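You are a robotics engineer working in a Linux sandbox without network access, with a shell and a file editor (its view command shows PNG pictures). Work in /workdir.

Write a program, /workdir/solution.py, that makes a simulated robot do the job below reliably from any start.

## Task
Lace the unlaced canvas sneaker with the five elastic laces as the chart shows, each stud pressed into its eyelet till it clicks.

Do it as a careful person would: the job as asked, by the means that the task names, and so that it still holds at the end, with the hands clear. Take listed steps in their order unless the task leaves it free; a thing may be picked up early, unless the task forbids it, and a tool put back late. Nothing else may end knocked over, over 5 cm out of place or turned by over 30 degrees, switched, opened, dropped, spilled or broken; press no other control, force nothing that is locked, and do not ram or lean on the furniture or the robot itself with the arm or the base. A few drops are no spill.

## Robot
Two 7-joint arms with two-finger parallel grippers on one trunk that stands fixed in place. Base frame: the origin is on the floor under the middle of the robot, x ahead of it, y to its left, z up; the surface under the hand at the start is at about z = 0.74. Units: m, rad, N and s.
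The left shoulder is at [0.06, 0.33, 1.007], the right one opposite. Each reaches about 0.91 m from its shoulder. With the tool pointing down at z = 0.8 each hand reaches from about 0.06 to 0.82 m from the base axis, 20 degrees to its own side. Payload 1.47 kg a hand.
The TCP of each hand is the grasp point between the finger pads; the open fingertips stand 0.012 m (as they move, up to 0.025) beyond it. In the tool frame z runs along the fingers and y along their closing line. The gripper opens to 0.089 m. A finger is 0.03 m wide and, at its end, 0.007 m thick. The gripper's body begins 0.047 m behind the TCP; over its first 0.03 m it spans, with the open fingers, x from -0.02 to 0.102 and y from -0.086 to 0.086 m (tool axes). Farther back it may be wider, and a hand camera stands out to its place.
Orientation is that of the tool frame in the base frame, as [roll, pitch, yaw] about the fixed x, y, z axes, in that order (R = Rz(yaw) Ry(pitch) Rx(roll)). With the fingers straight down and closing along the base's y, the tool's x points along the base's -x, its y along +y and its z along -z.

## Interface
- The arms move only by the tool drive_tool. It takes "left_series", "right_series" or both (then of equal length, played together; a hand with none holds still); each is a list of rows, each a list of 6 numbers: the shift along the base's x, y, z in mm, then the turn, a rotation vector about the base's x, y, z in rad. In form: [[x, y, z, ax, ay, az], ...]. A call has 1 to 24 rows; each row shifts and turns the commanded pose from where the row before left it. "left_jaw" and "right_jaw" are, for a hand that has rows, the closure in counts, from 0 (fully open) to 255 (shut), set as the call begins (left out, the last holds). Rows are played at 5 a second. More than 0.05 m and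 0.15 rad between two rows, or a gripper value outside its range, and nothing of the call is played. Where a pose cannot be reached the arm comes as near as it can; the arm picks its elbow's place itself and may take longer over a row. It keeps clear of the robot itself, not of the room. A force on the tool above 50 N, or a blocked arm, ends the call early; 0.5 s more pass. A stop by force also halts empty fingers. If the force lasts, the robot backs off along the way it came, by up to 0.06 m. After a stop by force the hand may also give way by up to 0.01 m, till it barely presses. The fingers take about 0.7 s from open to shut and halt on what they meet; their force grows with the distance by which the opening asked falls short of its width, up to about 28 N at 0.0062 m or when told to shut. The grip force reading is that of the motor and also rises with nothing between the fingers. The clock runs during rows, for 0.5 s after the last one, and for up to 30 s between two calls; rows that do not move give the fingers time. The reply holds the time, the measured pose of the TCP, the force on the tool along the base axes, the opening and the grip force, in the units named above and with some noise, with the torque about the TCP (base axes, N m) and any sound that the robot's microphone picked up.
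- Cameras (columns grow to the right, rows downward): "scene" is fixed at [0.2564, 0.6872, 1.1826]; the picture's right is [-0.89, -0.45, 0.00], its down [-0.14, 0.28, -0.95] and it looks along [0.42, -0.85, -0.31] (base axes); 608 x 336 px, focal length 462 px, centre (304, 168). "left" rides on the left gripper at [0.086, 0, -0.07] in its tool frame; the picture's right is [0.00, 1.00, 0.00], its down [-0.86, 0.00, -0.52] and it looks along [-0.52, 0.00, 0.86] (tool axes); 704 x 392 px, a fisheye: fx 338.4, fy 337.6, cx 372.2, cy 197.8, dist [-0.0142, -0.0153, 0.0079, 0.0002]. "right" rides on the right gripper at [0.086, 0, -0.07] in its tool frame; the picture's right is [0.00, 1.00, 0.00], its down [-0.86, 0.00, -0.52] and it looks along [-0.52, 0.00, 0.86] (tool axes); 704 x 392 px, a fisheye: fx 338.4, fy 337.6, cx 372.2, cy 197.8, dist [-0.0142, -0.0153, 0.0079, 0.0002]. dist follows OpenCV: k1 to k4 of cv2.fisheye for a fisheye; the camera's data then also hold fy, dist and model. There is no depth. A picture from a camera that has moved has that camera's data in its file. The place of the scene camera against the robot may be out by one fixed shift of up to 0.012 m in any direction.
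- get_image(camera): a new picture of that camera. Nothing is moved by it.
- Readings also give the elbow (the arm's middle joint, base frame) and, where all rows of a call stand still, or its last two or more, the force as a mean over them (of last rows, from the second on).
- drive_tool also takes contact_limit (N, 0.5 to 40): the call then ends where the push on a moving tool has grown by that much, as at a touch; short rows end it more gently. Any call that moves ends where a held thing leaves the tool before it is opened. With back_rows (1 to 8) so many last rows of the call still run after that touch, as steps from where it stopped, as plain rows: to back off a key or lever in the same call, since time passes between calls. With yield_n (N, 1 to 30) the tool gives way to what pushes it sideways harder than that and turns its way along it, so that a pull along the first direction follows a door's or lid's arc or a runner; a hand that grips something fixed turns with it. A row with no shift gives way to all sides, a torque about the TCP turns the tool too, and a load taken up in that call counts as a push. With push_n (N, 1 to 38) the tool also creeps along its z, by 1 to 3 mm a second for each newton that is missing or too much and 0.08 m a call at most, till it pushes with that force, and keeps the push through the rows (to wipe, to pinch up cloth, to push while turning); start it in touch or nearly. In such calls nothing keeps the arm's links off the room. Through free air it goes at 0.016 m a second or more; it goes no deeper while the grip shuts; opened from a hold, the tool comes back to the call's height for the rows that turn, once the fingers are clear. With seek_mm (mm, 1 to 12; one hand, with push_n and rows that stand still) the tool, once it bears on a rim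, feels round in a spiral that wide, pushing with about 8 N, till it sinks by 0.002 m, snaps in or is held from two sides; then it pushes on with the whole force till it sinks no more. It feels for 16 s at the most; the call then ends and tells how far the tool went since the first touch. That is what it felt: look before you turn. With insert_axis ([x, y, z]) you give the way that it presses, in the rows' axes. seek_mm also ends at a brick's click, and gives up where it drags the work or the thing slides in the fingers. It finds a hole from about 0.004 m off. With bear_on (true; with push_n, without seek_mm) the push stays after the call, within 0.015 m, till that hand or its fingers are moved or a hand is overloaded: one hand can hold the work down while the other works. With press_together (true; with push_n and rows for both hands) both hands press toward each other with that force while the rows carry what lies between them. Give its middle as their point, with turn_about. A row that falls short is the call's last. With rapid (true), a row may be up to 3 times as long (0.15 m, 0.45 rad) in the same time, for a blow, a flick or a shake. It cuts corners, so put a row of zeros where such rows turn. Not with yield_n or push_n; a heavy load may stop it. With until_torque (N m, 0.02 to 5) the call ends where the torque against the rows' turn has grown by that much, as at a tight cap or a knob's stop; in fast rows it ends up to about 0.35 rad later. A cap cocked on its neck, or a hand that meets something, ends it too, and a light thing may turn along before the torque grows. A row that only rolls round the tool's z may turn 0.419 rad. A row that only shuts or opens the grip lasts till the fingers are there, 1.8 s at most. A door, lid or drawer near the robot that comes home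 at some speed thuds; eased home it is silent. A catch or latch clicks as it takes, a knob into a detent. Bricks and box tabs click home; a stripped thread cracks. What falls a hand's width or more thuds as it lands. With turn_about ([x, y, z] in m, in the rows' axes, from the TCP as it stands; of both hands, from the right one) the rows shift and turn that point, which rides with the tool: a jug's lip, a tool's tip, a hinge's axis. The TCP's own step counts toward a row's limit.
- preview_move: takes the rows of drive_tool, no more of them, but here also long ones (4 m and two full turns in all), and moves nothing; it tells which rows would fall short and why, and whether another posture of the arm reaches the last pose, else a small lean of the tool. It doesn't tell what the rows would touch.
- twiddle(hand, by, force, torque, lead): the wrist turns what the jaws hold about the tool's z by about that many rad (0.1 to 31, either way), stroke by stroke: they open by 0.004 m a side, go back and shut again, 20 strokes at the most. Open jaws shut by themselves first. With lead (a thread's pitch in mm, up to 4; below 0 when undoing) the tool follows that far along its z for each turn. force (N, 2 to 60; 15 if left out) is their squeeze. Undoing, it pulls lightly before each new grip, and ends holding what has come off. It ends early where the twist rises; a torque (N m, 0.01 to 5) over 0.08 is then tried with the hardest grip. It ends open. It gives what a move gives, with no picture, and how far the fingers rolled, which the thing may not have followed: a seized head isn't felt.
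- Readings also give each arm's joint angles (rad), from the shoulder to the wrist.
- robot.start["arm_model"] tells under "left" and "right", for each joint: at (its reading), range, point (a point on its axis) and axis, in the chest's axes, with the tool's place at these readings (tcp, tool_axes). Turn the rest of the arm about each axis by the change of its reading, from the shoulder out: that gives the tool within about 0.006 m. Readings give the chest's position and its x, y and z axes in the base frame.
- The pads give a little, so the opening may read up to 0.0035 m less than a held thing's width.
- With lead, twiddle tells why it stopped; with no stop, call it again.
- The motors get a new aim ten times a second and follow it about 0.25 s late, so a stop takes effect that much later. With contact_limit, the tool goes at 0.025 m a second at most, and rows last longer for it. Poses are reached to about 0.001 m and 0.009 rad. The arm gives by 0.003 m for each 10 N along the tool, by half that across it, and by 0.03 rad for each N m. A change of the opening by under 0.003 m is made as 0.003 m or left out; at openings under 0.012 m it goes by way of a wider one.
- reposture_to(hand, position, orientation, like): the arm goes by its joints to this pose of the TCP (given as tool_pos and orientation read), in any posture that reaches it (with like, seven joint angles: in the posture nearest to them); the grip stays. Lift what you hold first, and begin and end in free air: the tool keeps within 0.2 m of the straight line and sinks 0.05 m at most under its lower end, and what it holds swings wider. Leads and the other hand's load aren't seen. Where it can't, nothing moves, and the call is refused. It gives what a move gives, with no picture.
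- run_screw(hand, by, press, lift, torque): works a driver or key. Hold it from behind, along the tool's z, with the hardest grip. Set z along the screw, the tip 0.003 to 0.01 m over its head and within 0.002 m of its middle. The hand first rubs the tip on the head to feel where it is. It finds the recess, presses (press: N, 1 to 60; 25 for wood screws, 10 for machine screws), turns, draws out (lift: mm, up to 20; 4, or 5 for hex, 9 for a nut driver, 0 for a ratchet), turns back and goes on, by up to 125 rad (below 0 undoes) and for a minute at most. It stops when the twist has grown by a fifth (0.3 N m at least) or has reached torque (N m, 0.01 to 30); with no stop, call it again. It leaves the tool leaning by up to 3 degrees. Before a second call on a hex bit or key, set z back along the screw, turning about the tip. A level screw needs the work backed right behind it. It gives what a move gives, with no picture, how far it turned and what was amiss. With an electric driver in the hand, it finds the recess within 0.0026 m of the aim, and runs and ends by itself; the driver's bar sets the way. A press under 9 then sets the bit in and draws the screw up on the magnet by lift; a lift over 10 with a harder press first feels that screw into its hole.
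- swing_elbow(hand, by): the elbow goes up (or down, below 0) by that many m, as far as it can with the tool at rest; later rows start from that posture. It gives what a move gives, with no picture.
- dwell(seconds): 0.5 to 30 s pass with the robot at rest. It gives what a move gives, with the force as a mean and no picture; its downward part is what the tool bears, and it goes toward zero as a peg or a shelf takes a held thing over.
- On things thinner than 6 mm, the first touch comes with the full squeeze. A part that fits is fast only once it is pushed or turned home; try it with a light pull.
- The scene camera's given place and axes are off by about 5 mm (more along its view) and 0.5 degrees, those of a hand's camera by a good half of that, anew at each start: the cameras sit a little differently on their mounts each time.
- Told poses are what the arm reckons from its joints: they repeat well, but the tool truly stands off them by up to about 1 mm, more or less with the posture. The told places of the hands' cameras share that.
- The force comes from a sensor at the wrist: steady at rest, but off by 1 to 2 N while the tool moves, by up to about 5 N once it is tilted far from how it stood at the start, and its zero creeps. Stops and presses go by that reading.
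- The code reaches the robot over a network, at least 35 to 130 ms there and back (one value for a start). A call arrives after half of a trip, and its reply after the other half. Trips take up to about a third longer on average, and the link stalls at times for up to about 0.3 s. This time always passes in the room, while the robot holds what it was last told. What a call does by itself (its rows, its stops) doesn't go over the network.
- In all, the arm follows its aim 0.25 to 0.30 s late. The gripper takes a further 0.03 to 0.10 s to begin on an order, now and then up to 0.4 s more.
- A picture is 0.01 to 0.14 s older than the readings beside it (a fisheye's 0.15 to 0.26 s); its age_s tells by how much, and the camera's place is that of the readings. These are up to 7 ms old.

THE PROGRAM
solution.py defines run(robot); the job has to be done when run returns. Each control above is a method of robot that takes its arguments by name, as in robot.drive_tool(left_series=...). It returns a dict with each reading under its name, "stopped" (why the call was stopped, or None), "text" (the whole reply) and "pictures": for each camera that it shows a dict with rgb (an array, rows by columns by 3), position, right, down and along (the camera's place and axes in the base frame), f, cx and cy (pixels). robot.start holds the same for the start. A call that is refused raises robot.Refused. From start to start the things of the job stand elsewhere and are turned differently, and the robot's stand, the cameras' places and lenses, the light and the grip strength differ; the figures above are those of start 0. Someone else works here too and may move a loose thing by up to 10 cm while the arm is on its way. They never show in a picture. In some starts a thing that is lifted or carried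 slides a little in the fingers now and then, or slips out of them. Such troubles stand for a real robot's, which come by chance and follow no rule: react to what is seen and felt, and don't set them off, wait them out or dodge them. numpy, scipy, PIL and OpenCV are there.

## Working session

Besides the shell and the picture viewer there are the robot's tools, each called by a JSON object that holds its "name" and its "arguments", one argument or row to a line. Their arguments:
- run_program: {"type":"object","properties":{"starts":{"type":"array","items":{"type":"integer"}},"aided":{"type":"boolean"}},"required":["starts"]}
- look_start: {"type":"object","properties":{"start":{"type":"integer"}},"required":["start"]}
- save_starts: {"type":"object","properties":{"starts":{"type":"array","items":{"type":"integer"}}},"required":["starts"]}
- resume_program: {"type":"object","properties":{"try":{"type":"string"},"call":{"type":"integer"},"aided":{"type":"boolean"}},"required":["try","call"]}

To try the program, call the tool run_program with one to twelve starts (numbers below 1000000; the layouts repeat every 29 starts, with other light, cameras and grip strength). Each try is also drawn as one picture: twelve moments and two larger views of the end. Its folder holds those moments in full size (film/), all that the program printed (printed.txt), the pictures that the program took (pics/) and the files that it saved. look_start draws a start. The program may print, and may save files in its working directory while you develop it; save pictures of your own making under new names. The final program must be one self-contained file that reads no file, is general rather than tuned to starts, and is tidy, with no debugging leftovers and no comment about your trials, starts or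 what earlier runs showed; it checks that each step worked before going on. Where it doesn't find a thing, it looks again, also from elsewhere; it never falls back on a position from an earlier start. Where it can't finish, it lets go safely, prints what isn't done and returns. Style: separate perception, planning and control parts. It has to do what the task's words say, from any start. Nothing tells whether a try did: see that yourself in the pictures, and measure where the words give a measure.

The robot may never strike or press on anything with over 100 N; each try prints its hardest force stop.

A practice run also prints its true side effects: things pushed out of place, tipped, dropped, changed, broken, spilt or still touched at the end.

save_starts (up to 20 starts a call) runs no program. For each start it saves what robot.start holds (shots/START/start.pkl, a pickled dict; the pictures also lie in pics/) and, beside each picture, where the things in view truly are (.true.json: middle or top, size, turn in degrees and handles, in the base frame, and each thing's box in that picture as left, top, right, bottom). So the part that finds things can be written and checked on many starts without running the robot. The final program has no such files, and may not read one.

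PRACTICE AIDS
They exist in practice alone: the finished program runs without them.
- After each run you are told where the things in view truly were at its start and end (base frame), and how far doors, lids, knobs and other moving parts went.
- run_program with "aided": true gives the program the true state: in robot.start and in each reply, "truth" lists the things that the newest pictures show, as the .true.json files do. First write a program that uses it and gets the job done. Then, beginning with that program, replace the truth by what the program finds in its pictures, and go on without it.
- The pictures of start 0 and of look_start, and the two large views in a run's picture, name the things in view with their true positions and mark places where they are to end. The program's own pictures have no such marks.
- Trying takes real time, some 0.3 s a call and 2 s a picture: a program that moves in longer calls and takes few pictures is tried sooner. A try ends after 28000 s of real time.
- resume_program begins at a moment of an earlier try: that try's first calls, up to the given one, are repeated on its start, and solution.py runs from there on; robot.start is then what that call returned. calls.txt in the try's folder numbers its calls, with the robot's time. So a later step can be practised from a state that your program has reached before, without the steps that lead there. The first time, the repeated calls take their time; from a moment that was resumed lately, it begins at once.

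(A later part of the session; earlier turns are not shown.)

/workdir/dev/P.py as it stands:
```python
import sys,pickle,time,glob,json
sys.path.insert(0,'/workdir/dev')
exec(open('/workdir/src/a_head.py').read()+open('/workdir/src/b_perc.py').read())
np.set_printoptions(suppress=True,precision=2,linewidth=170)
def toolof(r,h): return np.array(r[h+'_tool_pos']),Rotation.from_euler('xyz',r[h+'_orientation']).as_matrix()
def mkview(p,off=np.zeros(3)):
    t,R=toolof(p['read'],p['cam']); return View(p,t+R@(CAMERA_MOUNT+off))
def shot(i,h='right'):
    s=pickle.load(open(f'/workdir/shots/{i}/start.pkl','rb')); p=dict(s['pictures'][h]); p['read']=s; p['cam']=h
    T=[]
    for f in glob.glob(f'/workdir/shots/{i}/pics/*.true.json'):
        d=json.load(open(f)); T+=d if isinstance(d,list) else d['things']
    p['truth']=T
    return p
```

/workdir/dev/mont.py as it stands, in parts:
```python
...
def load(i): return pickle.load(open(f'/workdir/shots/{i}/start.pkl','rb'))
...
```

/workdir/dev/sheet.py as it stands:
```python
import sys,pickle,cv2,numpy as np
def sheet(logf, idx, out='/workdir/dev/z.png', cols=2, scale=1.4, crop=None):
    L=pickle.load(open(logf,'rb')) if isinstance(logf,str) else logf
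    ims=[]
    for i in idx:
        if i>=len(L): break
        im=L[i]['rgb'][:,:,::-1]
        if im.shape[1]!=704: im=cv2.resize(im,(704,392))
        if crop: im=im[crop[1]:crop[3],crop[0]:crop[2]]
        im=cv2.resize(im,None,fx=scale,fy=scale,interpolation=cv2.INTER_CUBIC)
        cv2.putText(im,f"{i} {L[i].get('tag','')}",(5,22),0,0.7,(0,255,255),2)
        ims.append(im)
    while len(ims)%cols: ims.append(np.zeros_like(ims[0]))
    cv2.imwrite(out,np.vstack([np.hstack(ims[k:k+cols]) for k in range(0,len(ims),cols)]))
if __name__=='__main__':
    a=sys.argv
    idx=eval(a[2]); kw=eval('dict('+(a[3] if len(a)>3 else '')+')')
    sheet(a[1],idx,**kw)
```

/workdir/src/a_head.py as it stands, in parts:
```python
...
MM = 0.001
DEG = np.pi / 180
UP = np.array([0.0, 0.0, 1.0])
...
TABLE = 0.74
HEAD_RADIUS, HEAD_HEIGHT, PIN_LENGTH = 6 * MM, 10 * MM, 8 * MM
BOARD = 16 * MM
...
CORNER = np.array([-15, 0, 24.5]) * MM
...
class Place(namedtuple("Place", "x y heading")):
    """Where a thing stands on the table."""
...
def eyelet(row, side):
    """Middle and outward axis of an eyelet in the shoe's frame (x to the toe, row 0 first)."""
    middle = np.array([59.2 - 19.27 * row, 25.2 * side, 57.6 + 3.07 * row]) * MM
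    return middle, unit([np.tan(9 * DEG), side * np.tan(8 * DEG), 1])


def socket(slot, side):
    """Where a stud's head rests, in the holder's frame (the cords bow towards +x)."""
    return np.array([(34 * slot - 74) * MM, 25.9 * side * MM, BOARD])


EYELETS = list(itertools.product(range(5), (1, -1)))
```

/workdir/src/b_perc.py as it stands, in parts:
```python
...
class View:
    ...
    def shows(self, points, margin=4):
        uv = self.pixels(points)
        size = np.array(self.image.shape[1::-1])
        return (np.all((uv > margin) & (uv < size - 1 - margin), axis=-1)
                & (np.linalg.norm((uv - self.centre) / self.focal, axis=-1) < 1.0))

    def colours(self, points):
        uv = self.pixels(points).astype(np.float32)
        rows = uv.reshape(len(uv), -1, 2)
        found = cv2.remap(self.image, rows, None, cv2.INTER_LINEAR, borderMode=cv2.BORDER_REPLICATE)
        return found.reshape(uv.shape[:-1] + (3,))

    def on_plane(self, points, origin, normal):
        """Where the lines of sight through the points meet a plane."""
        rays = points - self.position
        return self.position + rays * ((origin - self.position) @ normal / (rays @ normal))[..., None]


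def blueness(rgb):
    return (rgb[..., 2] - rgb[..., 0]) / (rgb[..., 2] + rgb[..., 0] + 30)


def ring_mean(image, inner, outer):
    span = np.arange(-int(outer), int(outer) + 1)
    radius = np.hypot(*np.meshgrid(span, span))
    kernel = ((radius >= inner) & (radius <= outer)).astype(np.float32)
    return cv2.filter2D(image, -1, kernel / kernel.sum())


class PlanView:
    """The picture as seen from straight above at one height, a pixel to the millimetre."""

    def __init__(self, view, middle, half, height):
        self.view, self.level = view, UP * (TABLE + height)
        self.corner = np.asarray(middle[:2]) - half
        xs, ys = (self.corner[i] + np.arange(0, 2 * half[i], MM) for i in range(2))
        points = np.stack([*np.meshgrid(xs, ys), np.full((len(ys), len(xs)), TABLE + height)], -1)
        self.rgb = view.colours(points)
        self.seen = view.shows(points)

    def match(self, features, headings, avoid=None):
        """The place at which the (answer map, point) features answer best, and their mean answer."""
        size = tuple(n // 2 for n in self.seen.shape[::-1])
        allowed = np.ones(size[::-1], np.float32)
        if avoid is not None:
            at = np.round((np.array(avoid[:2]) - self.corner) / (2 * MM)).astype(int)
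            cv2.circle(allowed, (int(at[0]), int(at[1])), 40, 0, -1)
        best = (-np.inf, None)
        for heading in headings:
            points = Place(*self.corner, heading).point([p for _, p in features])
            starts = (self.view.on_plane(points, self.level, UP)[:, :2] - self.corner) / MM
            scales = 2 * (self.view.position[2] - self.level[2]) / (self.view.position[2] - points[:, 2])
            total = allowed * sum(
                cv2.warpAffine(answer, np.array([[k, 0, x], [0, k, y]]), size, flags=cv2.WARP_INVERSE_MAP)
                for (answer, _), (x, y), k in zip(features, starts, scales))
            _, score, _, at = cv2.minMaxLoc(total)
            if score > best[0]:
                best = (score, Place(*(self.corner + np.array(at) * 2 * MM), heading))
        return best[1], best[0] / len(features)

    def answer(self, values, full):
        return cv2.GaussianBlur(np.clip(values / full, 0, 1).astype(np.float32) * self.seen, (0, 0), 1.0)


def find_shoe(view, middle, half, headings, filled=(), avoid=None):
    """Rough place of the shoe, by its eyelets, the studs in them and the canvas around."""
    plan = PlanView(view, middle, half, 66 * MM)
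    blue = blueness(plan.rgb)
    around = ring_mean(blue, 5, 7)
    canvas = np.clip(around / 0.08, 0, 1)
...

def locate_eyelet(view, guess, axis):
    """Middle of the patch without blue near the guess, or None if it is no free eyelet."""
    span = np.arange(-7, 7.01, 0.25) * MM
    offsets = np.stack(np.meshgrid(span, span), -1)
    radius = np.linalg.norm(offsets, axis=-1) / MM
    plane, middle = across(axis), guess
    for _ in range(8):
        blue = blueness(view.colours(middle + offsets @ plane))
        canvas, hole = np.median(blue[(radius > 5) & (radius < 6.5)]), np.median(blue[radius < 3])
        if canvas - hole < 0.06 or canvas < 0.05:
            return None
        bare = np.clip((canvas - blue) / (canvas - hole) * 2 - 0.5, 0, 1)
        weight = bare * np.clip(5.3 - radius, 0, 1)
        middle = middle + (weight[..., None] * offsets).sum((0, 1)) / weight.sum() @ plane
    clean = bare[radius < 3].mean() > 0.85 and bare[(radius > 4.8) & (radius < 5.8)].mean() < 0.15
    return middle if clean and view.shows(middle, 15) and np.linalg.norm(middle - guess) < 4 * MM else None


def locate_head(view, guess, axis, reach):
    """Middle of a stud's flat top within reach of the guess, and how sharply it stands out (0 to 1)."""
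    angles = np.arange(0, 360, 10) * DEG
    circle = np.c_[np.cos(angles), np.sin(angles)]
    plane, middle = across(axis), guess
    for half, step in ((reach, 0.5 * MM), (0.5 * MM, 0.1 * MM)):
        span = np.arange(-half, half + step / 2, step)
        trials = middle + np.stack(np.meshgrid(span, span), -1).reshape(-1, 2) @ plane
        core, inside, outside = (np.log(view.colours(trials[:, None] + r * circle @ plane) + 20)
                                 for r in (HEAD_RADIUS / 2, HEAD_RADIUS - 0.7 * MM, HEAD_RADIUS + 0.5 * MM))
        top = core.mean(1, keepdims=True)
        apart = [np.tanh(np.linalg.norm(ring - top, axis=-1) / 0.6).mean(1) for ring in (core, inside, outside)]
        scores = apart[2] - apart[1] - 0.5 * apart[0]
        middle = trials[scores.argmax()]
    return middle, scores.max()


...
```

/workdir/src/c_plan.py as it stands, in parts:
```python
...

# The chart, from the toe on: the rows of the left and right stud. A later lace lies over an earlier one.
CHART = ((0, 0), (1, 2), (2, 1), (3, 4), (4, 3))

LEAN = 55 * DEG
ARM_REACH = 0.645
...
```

```bash
cd /workdir && grep -v ' pic ' $(ls -d runs/* | tail -1)/notes.txt | head -90
```

```text
   7.0 offset left [-0.79 3.56 -0.41] 0.74
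   7.0 offset right [0.89 -0.73 -4.16] 0.79
   9.9 shoe [[(0.6420 -0.0780 -3.0) 0.79] [(0.6420 -0.0760 -6.0) 0.96]]
   9.9 holder [[(0.6460 0.0740 -15.0) 0.82] [(0.6480 0.0780 -12.0) 0.86]]
  15.7 holder (0.6460 0.0760 -15.0) 0.70 room 12.00
  18.2 hover left [-3.40 -2.00 0.00] 0.25 tip [3.07 2.53 22.12]
  18.2 hover right [-0.40 -0.20 0.00] 0.25 tip [0.65 0.46 22.28]
  20.4 down left [-1.40 0.30 0.00] 0.23 tip [0.69 0.72 0.12]
  20.4 down right [-1.00 -1.50 0.00] 0.24 tip [1.65 1.36 0.18]
  24.2 grip err [[0.13 -0.41 0.16] [0.36 0.23 0.37]]
  26.1 gaps [0.0117 0.0112]
  32.9 shoe [[(0.6440 -0.0760 -6.0) 0.77] [(0.6440 -0.0760 -6.0) 0.69]] room 11.76
  32.9 left (0.6425 -0.0773 -5.1) 5 rms 0.14 own [-0.13 -0.18 0.39]
  32.9 held left [-0.05 -1.00 -0.07] 0.0199 0.0117
  32.9 right (0.6431 -0.0757 -4.9) 5 rms 0.16 own [-0.18 0.21 0.31]
  32.9 held right [0.42 1.00 0.60] -0.03 0.0112
  40.3 touch left 11.03 2.85 [0.14 0.03 -0.03]
  42.0 set left 9.11 6.45 [1.76 0.59 -0.38] 0
  43.6 set left 8.28 9.88 [1.57 0.72 -0.36] 0
  48.8 touch right 12.09 4.19 [0.28 0.01 -0.04]
  50.2 set right 11.84 8.40 [0.32 0.11 -0.03] 0
  51.6 set right 9.68 8.63 [0.89 0.19 -0.10] 0
  56.8 standing left [-1.42 1.99 0.00] 0.10
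  56.8 standing right [-0.98 0.40 0.20] 0.18
  62.2 press left 15.12 3.98 [-0.53 0.17 0.07]
  64.0 press left 14.64 10.87 [0.91 -0.78 -0.06]
  65.6    call 45 [heard: snap]
  65.6 press left 10.92 12.00 [-0.37 0.52 -0.00]
  65.6 snap 1 None
  70.8 press right 15.20 3.16 [-0.15 -0.35 -0.03]
  72.5 press right 14.86 11.40 [-0.09 -0.09 -0.00]
  73.9 press right 13.86 14.19 [0.07 0.07 0.00]
  75.3    call 51 [heard: snap]
  75.3 press right 10.42 15.15 [-0.52 -0.58 -0.02]
  75.3 snap 1 None
  81.8 holder (0.6460 0.0760 -15.0) 0.67 room 12.00
  84.2 hover left [-2.50 0.20 0.00] 0.25 tip [1.91 0.57 22.38]
  84.2 hover right [-0.40 1.10 0.00] 0.24 tip [0.66 -1.32 22.72]
  86.4 down left [0.20 0.00 0.00] 0.23 tip [-0.29 0.57 0.58]
  86.4 down right [-0.10 -1.20 0.00] 0.25 tip [0.16 0.78 1.12]
  90.2 grip err [[-0.01 0.62 0.19] [0.54 -0.43 0.04]]
  91.8 gaps [0.0117 0.0117]
  98.3 shoe [[(0.6411 -0.0777 -3.0) 0.69] [(0.6431 -0.0757 -6.0) 0.68]] room 12.00
  98.3 left (0.6422 -0.0776 -5.0) 5 rms 0.09 own [-0.12 -0.06 -0.12]
  98.3 held left [1.00 -1.02 1.43] -0.0104 0.0117
  98.3 right (0.6425 -0.0756 -4.8) 6 rms 0.07 own [-0.08 -0.06 0.15]
  98.3 held right [-1.11 0.71 -1.58] 0.10 0.0117
 105.7 touch left 11.22 3.72 [-0.56 0.63 0.01]
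 107.1 set left 11.16 8.64 [-0.60 0.56 0.02] 0
 108.5 set left 11.20 12.82 [-0.55 0.26 0.06] 0
 113.7 touch left 10.89 2.84 [-0.23 0.42 -0.02]
 115.3 set left 9.94 6.90 [0.21 0.78 -0.14] 0
 116.9 set left 8.68 11.15 [0.44 1.65 -0.29] 0
 122.1 touch right 11.17 2.41 [0.20 0.13 -0.01]
 123.5 set right 10.00 7.15 [-0.31 -0.66 -0.05] 0
 124.9 set right 8.67 10.43 [-0.10 -1.54 -0.21] 0
 130.2 standing left [-0.28 -0.79 0.15] 0.12
 130.2 standing right [0.58 -0.79 -0.20] 0.21
 135.3 press left 15.78 4.52 [-0.47 0.32 0.04]
 137.0 press left 15.52 10.84 [0.69 -0.87 -0.00]
 138.6 press left 14.81 14.37 [0.23 -0.79 0.07]
 140.2 press left 14.37 18.63 [0.32 -1.05 0.08]
 141.6 press left 14.11 24.18 [0.32 -1.21 0.11]
 142.9    call 101 [heard: snap stopped in row 4 (left hand): the force on the tool passed its limit at 50 N (the readings are from after the stop); the commanded pose is now the measured one]
 142.9 press left 10.92 29.69 [-1.15 1.06 0.05]
 142.9 snap 1 stopped in row 4 (left hand): the force on the tool passed its limit at 50 N (the readings are from after the stop); the commanded pose is now the measured one
 147.8 press right 15.24 2.09 [-0.88 -0.74 0.02]
 149.4 press right 15.05 10.83 [0.38 0.52 0.02]
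 150.8 press right 13.84 14.21 [1.05 0.85 -0.03]
 152.2    call 107 [heard: snap]
 152.2 press right 10.23 15.45 [-0.68 -1.06 -0.06]
 152.2 snap 1 None
 158.5 holder (0.6460 0.0760 -15.0) 0.63 room 12.00
 160.9 hover left [-2.20 -0.50 0.00] 0.24 tip [2.27 0.31 21.02]
 160.9 hover right [0.30 1.60 0.00] 0.27 tip [0.47 -2.24 23.46]
 163.1 down left [-0.20 0.30 0.00] 0.23 tip [0.57 0.36 -0.26]
 163.1 down right [0.00 0.00 0.00] 0.25 tip [0.97 -0.44 1.46]
 164.4 grip err [[-0.20 0.11 0.34] [0.14 -0.26 -0.26]]
 166.3 gaps [0.0117 0.0112]
 172.7 shoe [[(0.6425 -0.0756 -3.0) 0.63] [(0.6425 -0.0756 -9.0) 0.50]] room 12.00
 172.7 left (0.6419 -0.0773 -4.8) 3 rms 0.12 own [-0.06 -0.06 0.30]
 172.7 held left [0.10 -1.15 0.14] 0.0147 0.0117
 172.7 right (0.6426 -0.0755 -4.9) 2 rms 0.07 own [-0.03 0.10 -0.03]
 172.7 held right [-1.79 0.08 -2.55] 0.05 0.0112
 180.4 touch left 10.81 4.62 [0.19 0.42 -0.09]
 181.8 set left 10.81 8.24 [0.19 0.48 -0.10] 0
 183.2 set left 10.77 12.49 [0.20 0.50 -0.10] 0
 188.3 touch left 9.86 3.62 [0.36 0.39 -0.11]
 189.7 set left 8.26 6.16 [0.93 1.41 -0.34] 0
 191.3 set left 5.24 8.78 [0.78 1.40 -0.31] 0
```

```bash
cd /workdir && R=runs/017_start57; grep -v ' pic ' $R/notes.txt | sed -n '91,125p' | cut -c1-200; python3 - <<'EOF'
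import pickle
L=pickle.load(open('/workdir/runs/017_start57/log.pkl','rb'))
for i,p in enumerate(L):
    if p['tag'] in('holder','sight','survey','hover') and p['cam']=='left': print(i,p['tag'],p['call'],p['read']['left_joint angles'],p['read']['right_joint angles'])
EOF
python3 dev/sheet.py $R/log.pkl "[0,1,2,3,4,9,10,34]" "scale=1,cols=2"
```

```text
 196.4 touch right 11.37 2.16 [0.46 -0.35 -0.12]
 197.8 set right 9.17 6.84 [-0.92 -0.58 0.05] 0
 199.2 set right 8.16 11.08 [-0.97 -0.47 0.08] 0
 204.4 standing left [-2.10 1.19 0.19] 0.09
 204.4 standing right [-2.41 -1.68 0.11] 0.16
 209.6 press left 12.34 2.48 [-0.93 0.14 0.13]
 211.4    call 151 [heard: snap]
 211.4 press left 10.70 10.67 [-0.84 0.03 0.14]
 211.4 snap 1 None
 216.5 press right 14.46 1.13 [-0.76 -0.35 0.06]
 218.3 press right 14.07 11.63 [0.36 0.12 -0.04]
 219.7    call 156 [heard: snap]
 219.7 press right 10.32 11.01 [-1.11 -0.93 0.03]
 219.7 snap 1 None
 225.8 holder (0.5660 -0.1180 162.0) 0.62 room 12.00
 228.9 holder (0.4580 -0.2880 -33.0) 0.49 room -32.61
 232.0 holder (0.2800 -0.3460 -90.0) 0.47 room 12.00
Traceback (most recent call last):
  File "solution.py", line 667, in run
    _run(_Rec(robot))
    ~~~~^^^^^^^^^^^^^
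  File "solution.py", line 633, in run
    job.lace(rows)
    ~~~~~~~~^^^^^^
  File "solution.py", line 603, in lace
    self.pick(self.slots[0])
    ~~~~~~~~~^^^^^^^^^^^^^^^
  File "solution.py", line 504, in pick
    arms.go(shifted(grips, UP * 22 * MM), rest=3)
    ~~~~~~~^^^^^^^^^^^^^^^^^^^^^^^^^^^^^^^^^^^^^^
  File "solution.py", line 435, in go
    raise Trouble("the %s hand fell short of its place" % hand)
<run_path>.Trouble: the left hand fell short of its place

2 survey 6 [0.442, 0.059, -0.096, 2.295, -0.367, 0.131, 0.433] [0.051, 0.075, 0.305, 2.267, -0.506, 0.157, 0.557]
4 holder 9 [-0.284, 0.52, 0.386, 1.813, 0.855, 1.148, -2.173] [0.559, 0.386, 0.202, 1.997, -1.813, 0.529, 2.138]
5 hover 11 [-0.267, 0.691, 0.377, 1.805, 0.859, 1.037, -2.29] [0.579, 0.572, 0.206, 1.958, -2.032, 0.607, 2.374]
9 sight 23 [0.138, 0.611, 0.571, 1.717, 1.798, 0.0, -1.937] [-0.675, 0.833, 1.038, 1.742, -3.04, -0.182, 2.381]
14 holder 56 [-0.255, 0.625, 0.382, 1.66, 0.812, 1.168, -2.107] [0.201, 0.487, 0.562, 1.941, -1.901, 0.618, 2.058]
15 hover 58 [-0.241, 0.784, 0.377, 1.653, 0.815, 1.061, -2.224] [0.25, 0.674, 0.524, 1.908, -2.121, 0.702, 2.248]
19 sight 70 [0.065, 0.553, 0.578, 1.831, 1.66, 0.178, -1.911] [-0.806, 0.801, 1.122, 1.911, -2.88, -0.12, 2.192]
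25 holder 112 [-0.202, 0.742, 0.356, 1.475, 0.784, 1.21, -2.054] [0.094, 0.641, 0.756, 1.819, -1.824, 0.873, 1.976]
26 hover 114 [-0.19, 0.89, 0.354, 1.468, 0.782, 1.112, -2.157] [0.168, 0.801, 0.668, 1.791, -1.998, 0.901, 2.135]
30 sight 124 [0.065, 0.499, 0.579, 1.89, 1.77, 0.188, -1.991] [-0.737, 0.822, 1.045, 1.826, -2.8, -0.164, 2.103]
36 holder 161 [-0.143, 0.853, 0.319, 1.279, 0.766, 1.255, -1.993] [0.164, 0.656, 0.618, 1.73, -1.794, 0.778, 1.932]
37 holder 163 [0.044, 0.464, 0.581, 1.977, 1.374, 0.469, -2.094] [-1.154, 0.766, 1.377, 2.213, -3.079, -0.077, 2.084]
38 holder 165 [1.178, 0.777, -0.187, 1.318, 2.635, -0.131, -2.431] [-1.712, 0.799, 1.255, 2.288, -2.681, -0.485, 1.239]
```

View /workdir/dev/z.png

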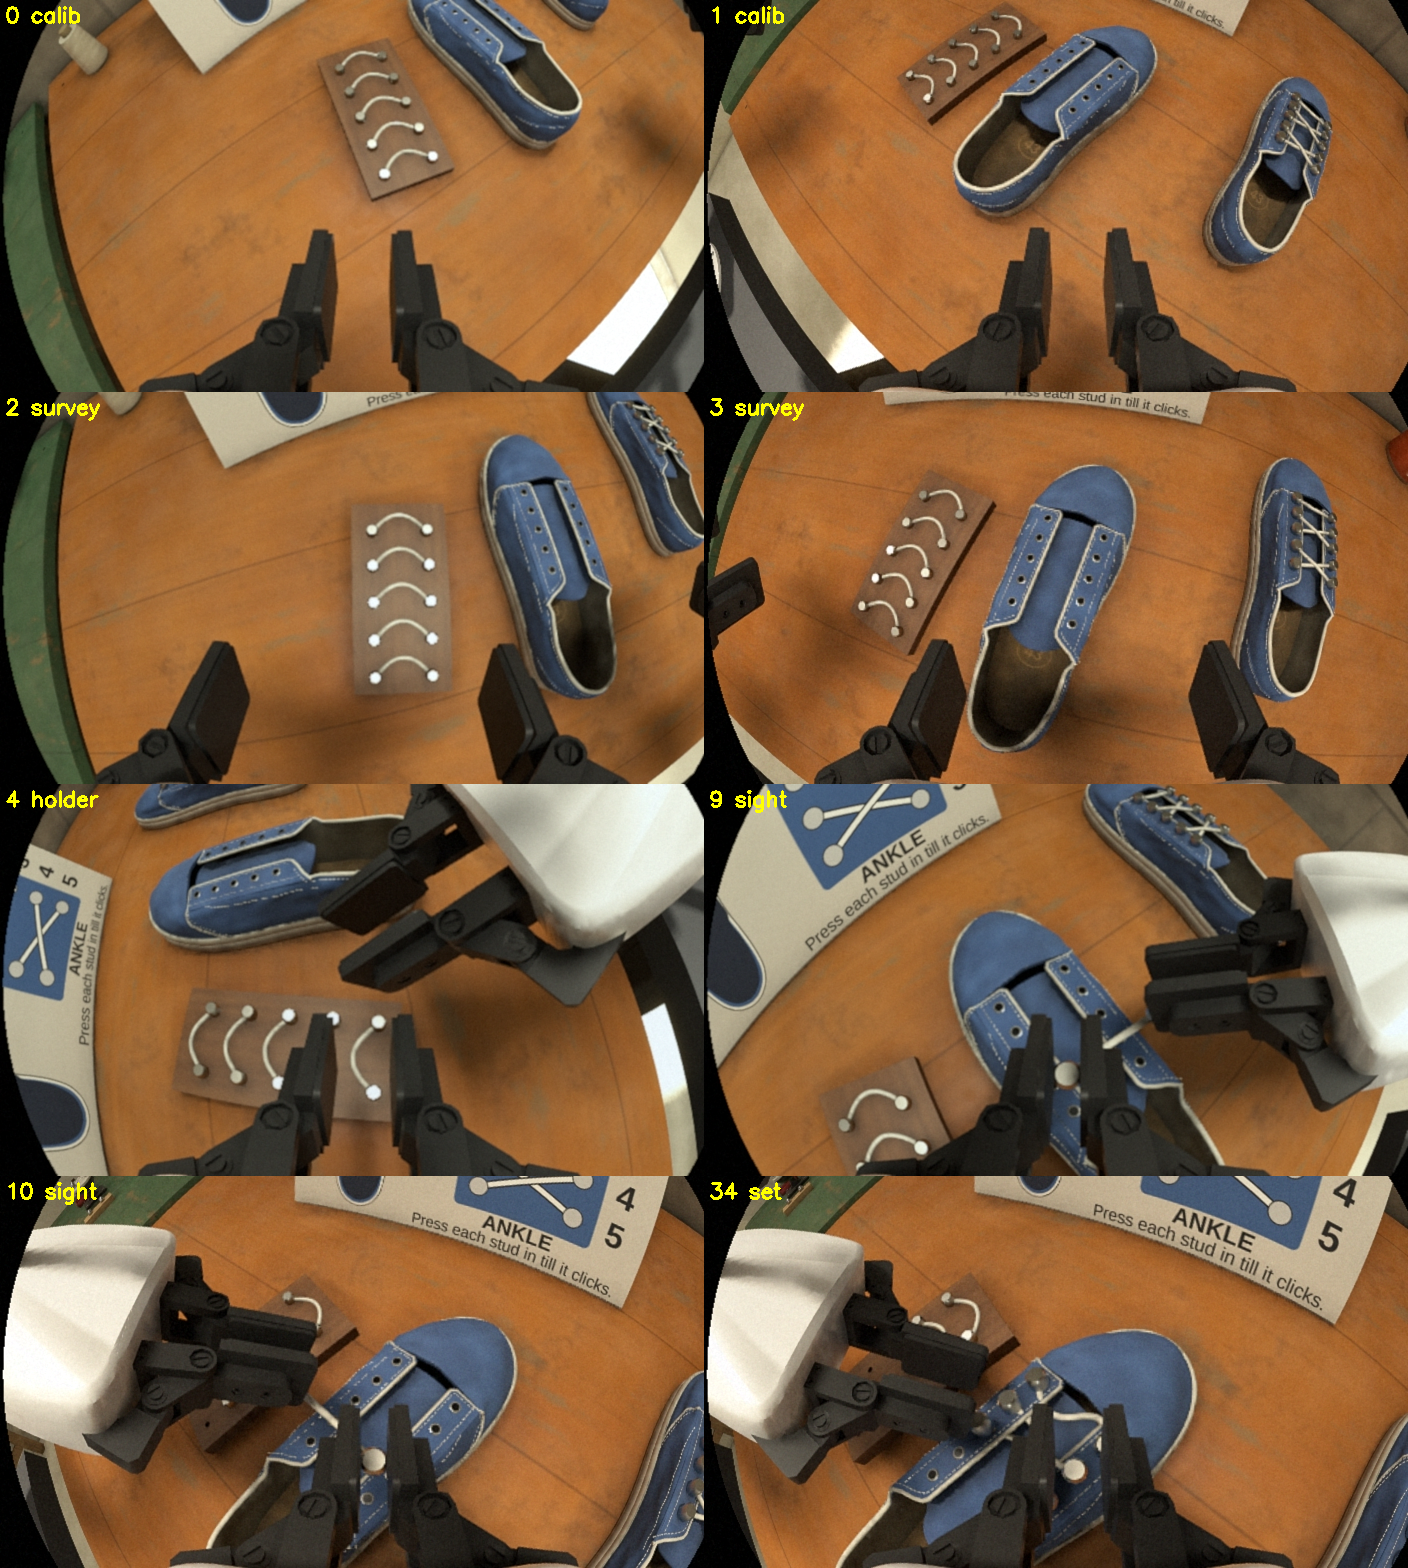

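```bash
cd /workdir/dev && cat > t2.py <<'EOF'
from P import *
L=pickle.load(open('/workdir/runs/017_start57/log.pkl','rb'))
off={'left':np.array([-0.79,3.56,-0.41])*MM,'right':np.array([0.89,-0.73,-4.16])*MM}
ims=[]
sp=np.arange(-12,12,0.1)*MM; G=np.stack(np.meshgrid(sp,sp),-1)
for i,p in enumerate(L):
    if p['tag'] not in('hover','down','sight','set','miss'): continue
    v=mkview(p,off[p['cam']]); t,R=toolof(p['read'],p['cam']); tip=t+R@CORNER
    ax=R@[np.sin(55*DEG),0,-np.cos(55*DEG)]; y=R[:,1]; u=np.cross(y,ax); u*=np.sign(u@R[:,2])
    h={'hover':-15,'down':7,'sight':7,'set':-9,'miss':7}[p['tag']]*MM
    im=v.colours(tip+ax*h+G@np.array([y,-u]))[...,::-1].astype(np.uint8).copy()
    for r in (50,60): cv2.ellipse(im,(120,120),(r,r),0,-20,20,(0,255,0),1); cv2.ellipse(im,(120,120),(r,r),0,160,200,(0,255,0),1);cv2.ellipse(im,(120,120),(r,r),0,250,290,(0,255,0),1)
    cv2.putText(im,f"{i} {p['tag']} {p['cam'][0]}",(3,15),0,0.5,(0,255,255),1); ims.append(im)
while len(ims)%6: ims.append(ims[0]*0)
top=np.vstack([np.hstack(ims[k:k+6]) for k in range(0,len(ims),6)])
b=np.hstack([L[i]['rgb'][:,:,::-1] for i in (36,31)]); b=np.pad(b,((0,0),(0,32),(0,0)))
cv2.imwrite('z.png',np.vstack([top,b]))
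EOF
python3 t2.py
```

```text
(no output)
```

View /workdir/dev/z.png

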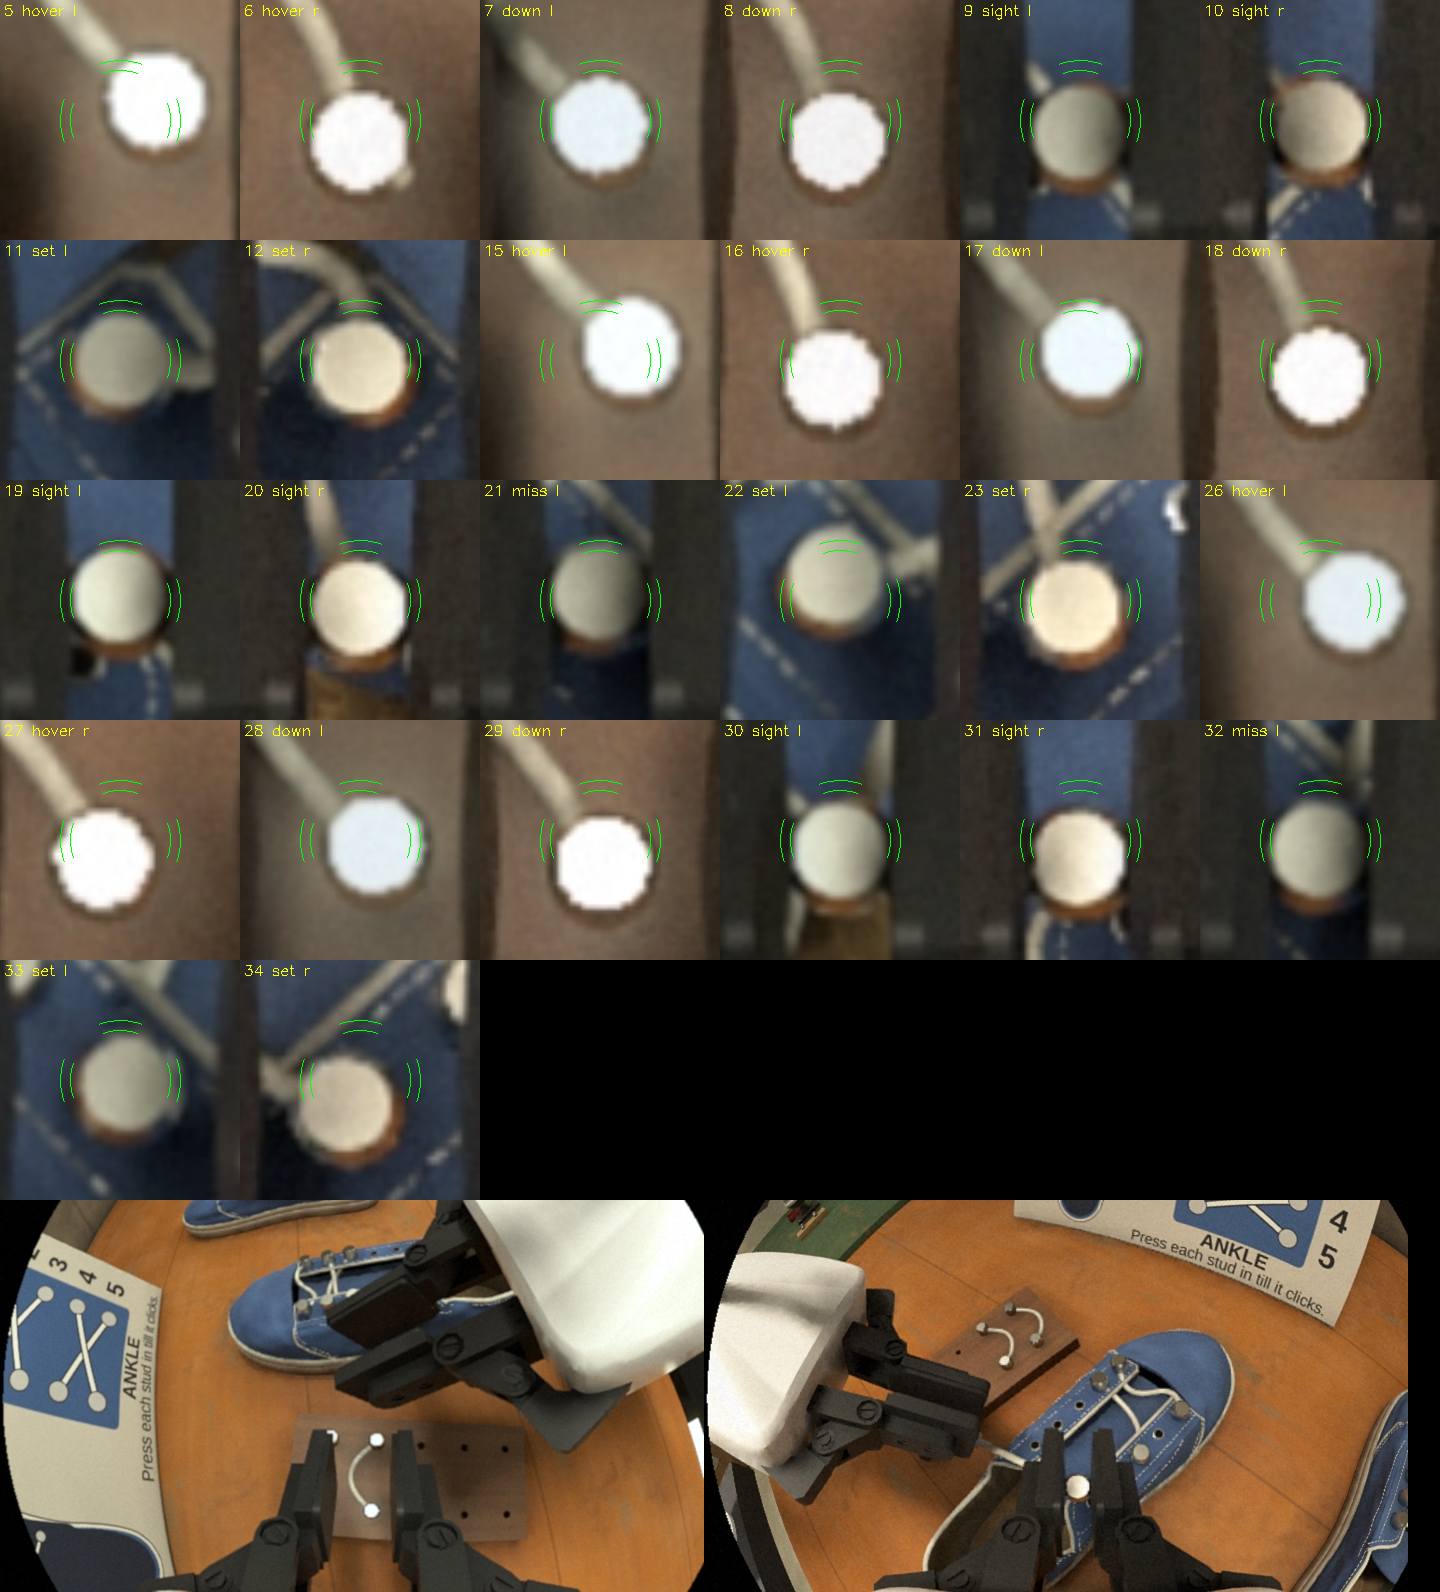

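```bash
cd /workdir && python3 - <<'EOF'
import re
s=open('src/b_perc.py').read()
a=s.index('class PlanView:'); b=s.index('def locate_eyelet')
s=s[:a]+'''class PlanView:
    """A picture as seen from straight above at one height, a pixel to the millimetre."""

    def __init__(self, view, height):
        self.view, self.level = view, UP * (TABLE + height)
        xs, ys = (np.arange(low, high, MM) for low, high in zip(*WORK_AREA))
        points = np.stack([*np.meshgrid(xs, ys), np.full((len(ys), len(xs)), TABLE + height)], -1)
        rgb = view.colours(points)
        self.blue, self.pale, self.seen = blueness(rgb), paleness(rgb), view.shows(points)

    def answer(self, values, full):
        """A map of where a feature shows, from 0 to 1."""
        return self, cv2.GaussianBlur(np.clip(values / full, 0, 1).astype(np.float32) * self.seen, (0, 0), 1.0)

    def spread(self, answer, point):
        """The answer at a point of a thing, for each place of that thing on a 2 mm grid."""
        x, y = (self.view.on_plane(point, self.level, UP)[:2] - WORK_AREA[0]) / MM
        k = 2 * (self.view.position[2] - self.level[2]) / (self.view.position[2] - point[2])
        return cv2.warpAffine(answer, np.array([[k, 0, x], [0, k, y]]), (answer.shape[1] // 2, answer.shape[0] // 2),
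                              flags=cv2.WARP_INVERSE_MAP)


def best_place(features, near=None):
    """The place at which a thing's features, each (answers of all pictures, point), show best, and how well."""
    best = (None, -1)
    allowed = 1
    for heading in np.arange(-180, 180, 3) * DEG:
        origin = Place(*WORK_AREA[0], heading)
        total = sum(np.max([plan.spread(answer, origin.point(point)) for plan, answer in answers], axis=0)
                    for answers, point in features) / len(features)
        if near is not None and np.isscalar(allowed):
            at = (np.array(near[:2]) - WORK_AREA[0]) / (2 * MM)
            allowed = cv2.circle(np.zeros_like(total), (int(at[0]), int(at[1])), int(NUDGE_RANGE / (2 * MM)), 1, -1)
        _, score, _, at = cv2.minMaxLoc(total * allowed)
        if score > best[1]:
            best = (Place(*(WORK_AREA[0] + np.array(at) * 2 * MM), heading), score)
    return best


def find_shoe(views, filled, near=None):
    """Rough place of the shoe, by its free eyelets, the studs in the others and its toe."""
    holes, heads, cloth, bare = [], [], [], []
    for plan in (PlanView(view, 66 * MM) for view in views):
        around = ring_mean(plan.blue, 5, 7)
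        holes.append(plan.answer((around - ring_mean(plan.blue, 0, 2.5)) * np.clip(around / 0.08, 0, 1), 0.12))
        heads.append(plan.answer(ring_mean(plan.blue, 9, 12) - ring_mean(plan.blue, 0, 4.5), 0.12))
        cloth.append(plan.answer(ring_mean(plan.blue, 0, 3), 0.1))
        bare.append(plan.answer(-ring_mean(plan.blue, 0, 3), 0.1))
    features = [(cloth, np.array([95, 0, 48]) * MM), (cloth, np.array([122, 0, 38]) * MM),
                (bare, np.array([148, 0, 22]) * MM)]
    for key in EYELETS:
        point, axis = eyelet(*key)
        features.append((heads, point + axis * 0.7 * HEAD_HEIGHT) if key in filled else (holes, point))
    return best_place(features, near)


def find_holder(views, slots, near=None):
    """Rough place of the holder, by the laces left in it and the sockets of the others."""
    heads, cords, holes = [], [], []
    for plan in (PlanView(view, BOARD + 5 * MM) for view in views):
        wooden = np.clip(-ring_mean(plan.blue, 8, 14) / 0.05, 0, 1)
        heads.append(plan.answer((ring_mean(plan.pale, 0, 4) - ring_mean(plan.pale, 6.5, 9)) * wooden, 0.35))
        cords.append(plan.answer((ring_mean(plan.pale, 0, 1.5) - ring_mean(plan.pale, 4, 7)) * wooden, 0.4))
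        holes.append(plan.answer((ring_mean(plan.pale, 4, 7) - ring_mean(plan.pale, 0, 1.5)) * wooden, 0.35))
    features = []
    for slot in range(len(CHART)):
        if slot in slots:
            features += [(heads, socket(slot, side) + UP * HEAD_HEIGHT) for side in (1, -1)]
            features.append((cords, socket(slot, 0) + np.array([13, 0, 2]) * MM))
        else:
            features += [(holes, socket(slot, side)) for side in (1, -1)]
    return best_place(features, near)


'''+s[b:]
s=s.replace('''def ring_mean(''','''def paleness(rgb):
    return np.log(rgb.min(-1) + 15)


def ring_mean(''',1)
a=s.index('        core, inside, outside = (np.log'); b=s.index('        middle = trials[scores.argmax()]')
s=s[:a]+'''        inside, outside = (paleness(view.colours(trials[:, None] + (TOP_RADIUS + d) * circle @ plane))
                           for d in (-0.55 * MM, 0.55 * MM))
        scores = np.tanh((inside - outside) / 0.5).mean(1)
'''+s[b:]
open('src/b_perc.py','w').write(s)
s=open('src/a_head.py').read()
s=s.replace("HEAD_RADIUS, HEAD_HEIGHT, PIN_LENGTH = 6 * MM, 10 * MM, 8 * MM","WORK_AREA = np.array([[0.36, -0.44], [0.96, 0.38]])\nNUDGE_RANGE = 0.14\nTOP_RADIUS, HEAD_HEIGHT, PIN_LENGTH = 4.65 * MM, 10 * MM, 8 * MM")
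s+='''
# The chart, from the toe on: the rows of the left and right stud. A later lace lies over an earlier one.
CHART = ((0, 0), (1, 2), (2, 1), (3, 4), (4, 3))
'''
open('src/a_head.py','w').write(s)
s=open('src/c_plan.py').read()
s=re.sub(r'# The chart.*\nCHART.*\n\n','',s)
open('src/c_plan.py','w').write(s)
EOF
cd dev && cat > t3.py <<'EOF'
from P import *
L=pickle.load(open('/workdir/runs/017_start57/log.pkl','rb'))
off={'left':np.array([-0.79,3.56,-0.41])*MM,'right':np.array([0.89,-0.73,-4.16])*MM}
V=[mkview(p,off[p['cam']]) for p in L]
f=lambda r:'(%.3f %.3f %.0f) %.2f'%(r[0].x,r[0].y,r[0].heading/DEG,r[1])
for i,p in enumerate(L):
    if p['tag'] not in('hover','down','sight','set','miss'): continue
    v=V[i]; t,R=toolof(p['read'],p['cam']); tip=t+R@CORNER
    ax=R@[np.sin(55*DEG),0,-np.cos(55*DEG)]; y=R[:,1]; u=np.cross(y,ax); u*=np.sign(u@R[:,2])
    h={'hover':-15,'down':7,'sight':7,'set':-9,'miss':7}[p['tag']]*MM
    if p['tag'] in('hover','down'): g=np.r_[tip[:2],0.766]; ax=UP
    else: g=tip+ax*h
    c,s=locate_head(v,g,ax,5*MM); print(i,p['tag'],p['cam'],np.array([(c-g)@u,(c-g)@y])/MM,(c/MM).round(1),'%.2f'%s)
t=time.time()
print(f(find_shoe(V[2:4],[])),f(find_holder(V[2:4],range(5))),time.time()-t)
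fl=[]
for k,i in enumerate((9,19,30)):
    print(f(find_shoe(V[i:i+2],fl)),f(find_holder(V[i:i+2],range(k+1,5)))); fl+=[(CHART[k][0],1),(CHART[k][1],-1)]
for i in (36,37,38): print(f(find_holder(V[i:i+1],[3,4])),f(find_shoe(V[i:i+1],fl)))
EOF
python3 t3.py
```

```text
5 hover left [1.95 3.62] [577.  119.4 766. ] 0.88
6 hover right [-2.04  0.05] [566.1  70.  766. ] 0.92
7 down left [-0.41 -0.03] [577.2 119.6 766. ] 0.91
8 down right [-2.07 -0.36] [566.   69.8 766. ] 0.96
9 sight left [-1.33 -0.29] [648.8 -49.1 871.9] 0.87
10 sight right [-0.61  0.27] [ 644.1 -103.5  871.6] 0.88
11 set left [0.13 0.15] [706.7 -55.1 812.5] 0.80
12 set right [-0.65 -0.15] [ 701.7 -108.1  812.6] 0.93
15 hover left [1.45 3.1 ] [610.2 111.2 766. ] 0.86
16 hover right [-1.68 -0.81] [599.1  61.6 766. ] 0.93
17 down left [1.08 0.93] [610.4 111.2 766. ] 0.90
18 down right [-1.41 -0.05] [598.9  61.8 766. ] 0.96
19 sight left [ 0.46 -0.4 ] [631.5 -47.8 872.5] 0.94
20 sight right [-0.79 -0.15] [ 607.3 -100.1  876.2] 0.98
21 miss left [ 1.04 -0.42] [685.8 -53.2 818.6] 0.83
22 set left [ 2.51 -0.58] [687.3 -53.8 815. ] 0.84
23 set right [-0.67 -0.75] [ 663.7 -104.7  819.9] 0.93
26 hover left [-0.11  3.37] [643.7 103.1 766. ] 0.86
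27 hover right [-1.8 -1.7] [632.5  53.6 766. ] 0.92
28 down left [-0.54  1.52] [643.7 103.5 766. ] 0.91
29 down right [-2.1  0.3] [632.7  53.4 766. ] 0.97
30 sight left [-1.01 -0.18] [610.8 -44.9 874.1] 0.95
31 sight right [-1.71 -0.16] [ 625.5 -102.3  873. ] 0.97
32 miss left [-0.87 -0.37] [665.7 -50.7 821.5] 0.92
33 set left [-0.24  0.72] [667.3 -51.9 817.5] 0.76
34 set right [-2.4  -1.52] [ 682.5 -105.5  816.5] 0.88
(0.642 -0.078 -3) 0.97 (0.642 0.056 165) 0.88 2.09184193611145
(0.642 -0.076 -6) 0.86 (0.658 0.034 45) 0.53
(0.642 -0.076 -3) 0.90 (0.568 -0.090 -51) 0.57
(0.642 -0.076 -3) 0.94 (0.648 0.076 -12) 0.60
(0.644 0.076 -15) 0.67 (0.880 -0.032 -75) 0.56
(0.804 -0.336 -111) 0.47 (0.640 -0.078 -3) 0.96
(0.730 -0.326 -180) 0.43 (0.642 -0.082 -9) 0.59
```

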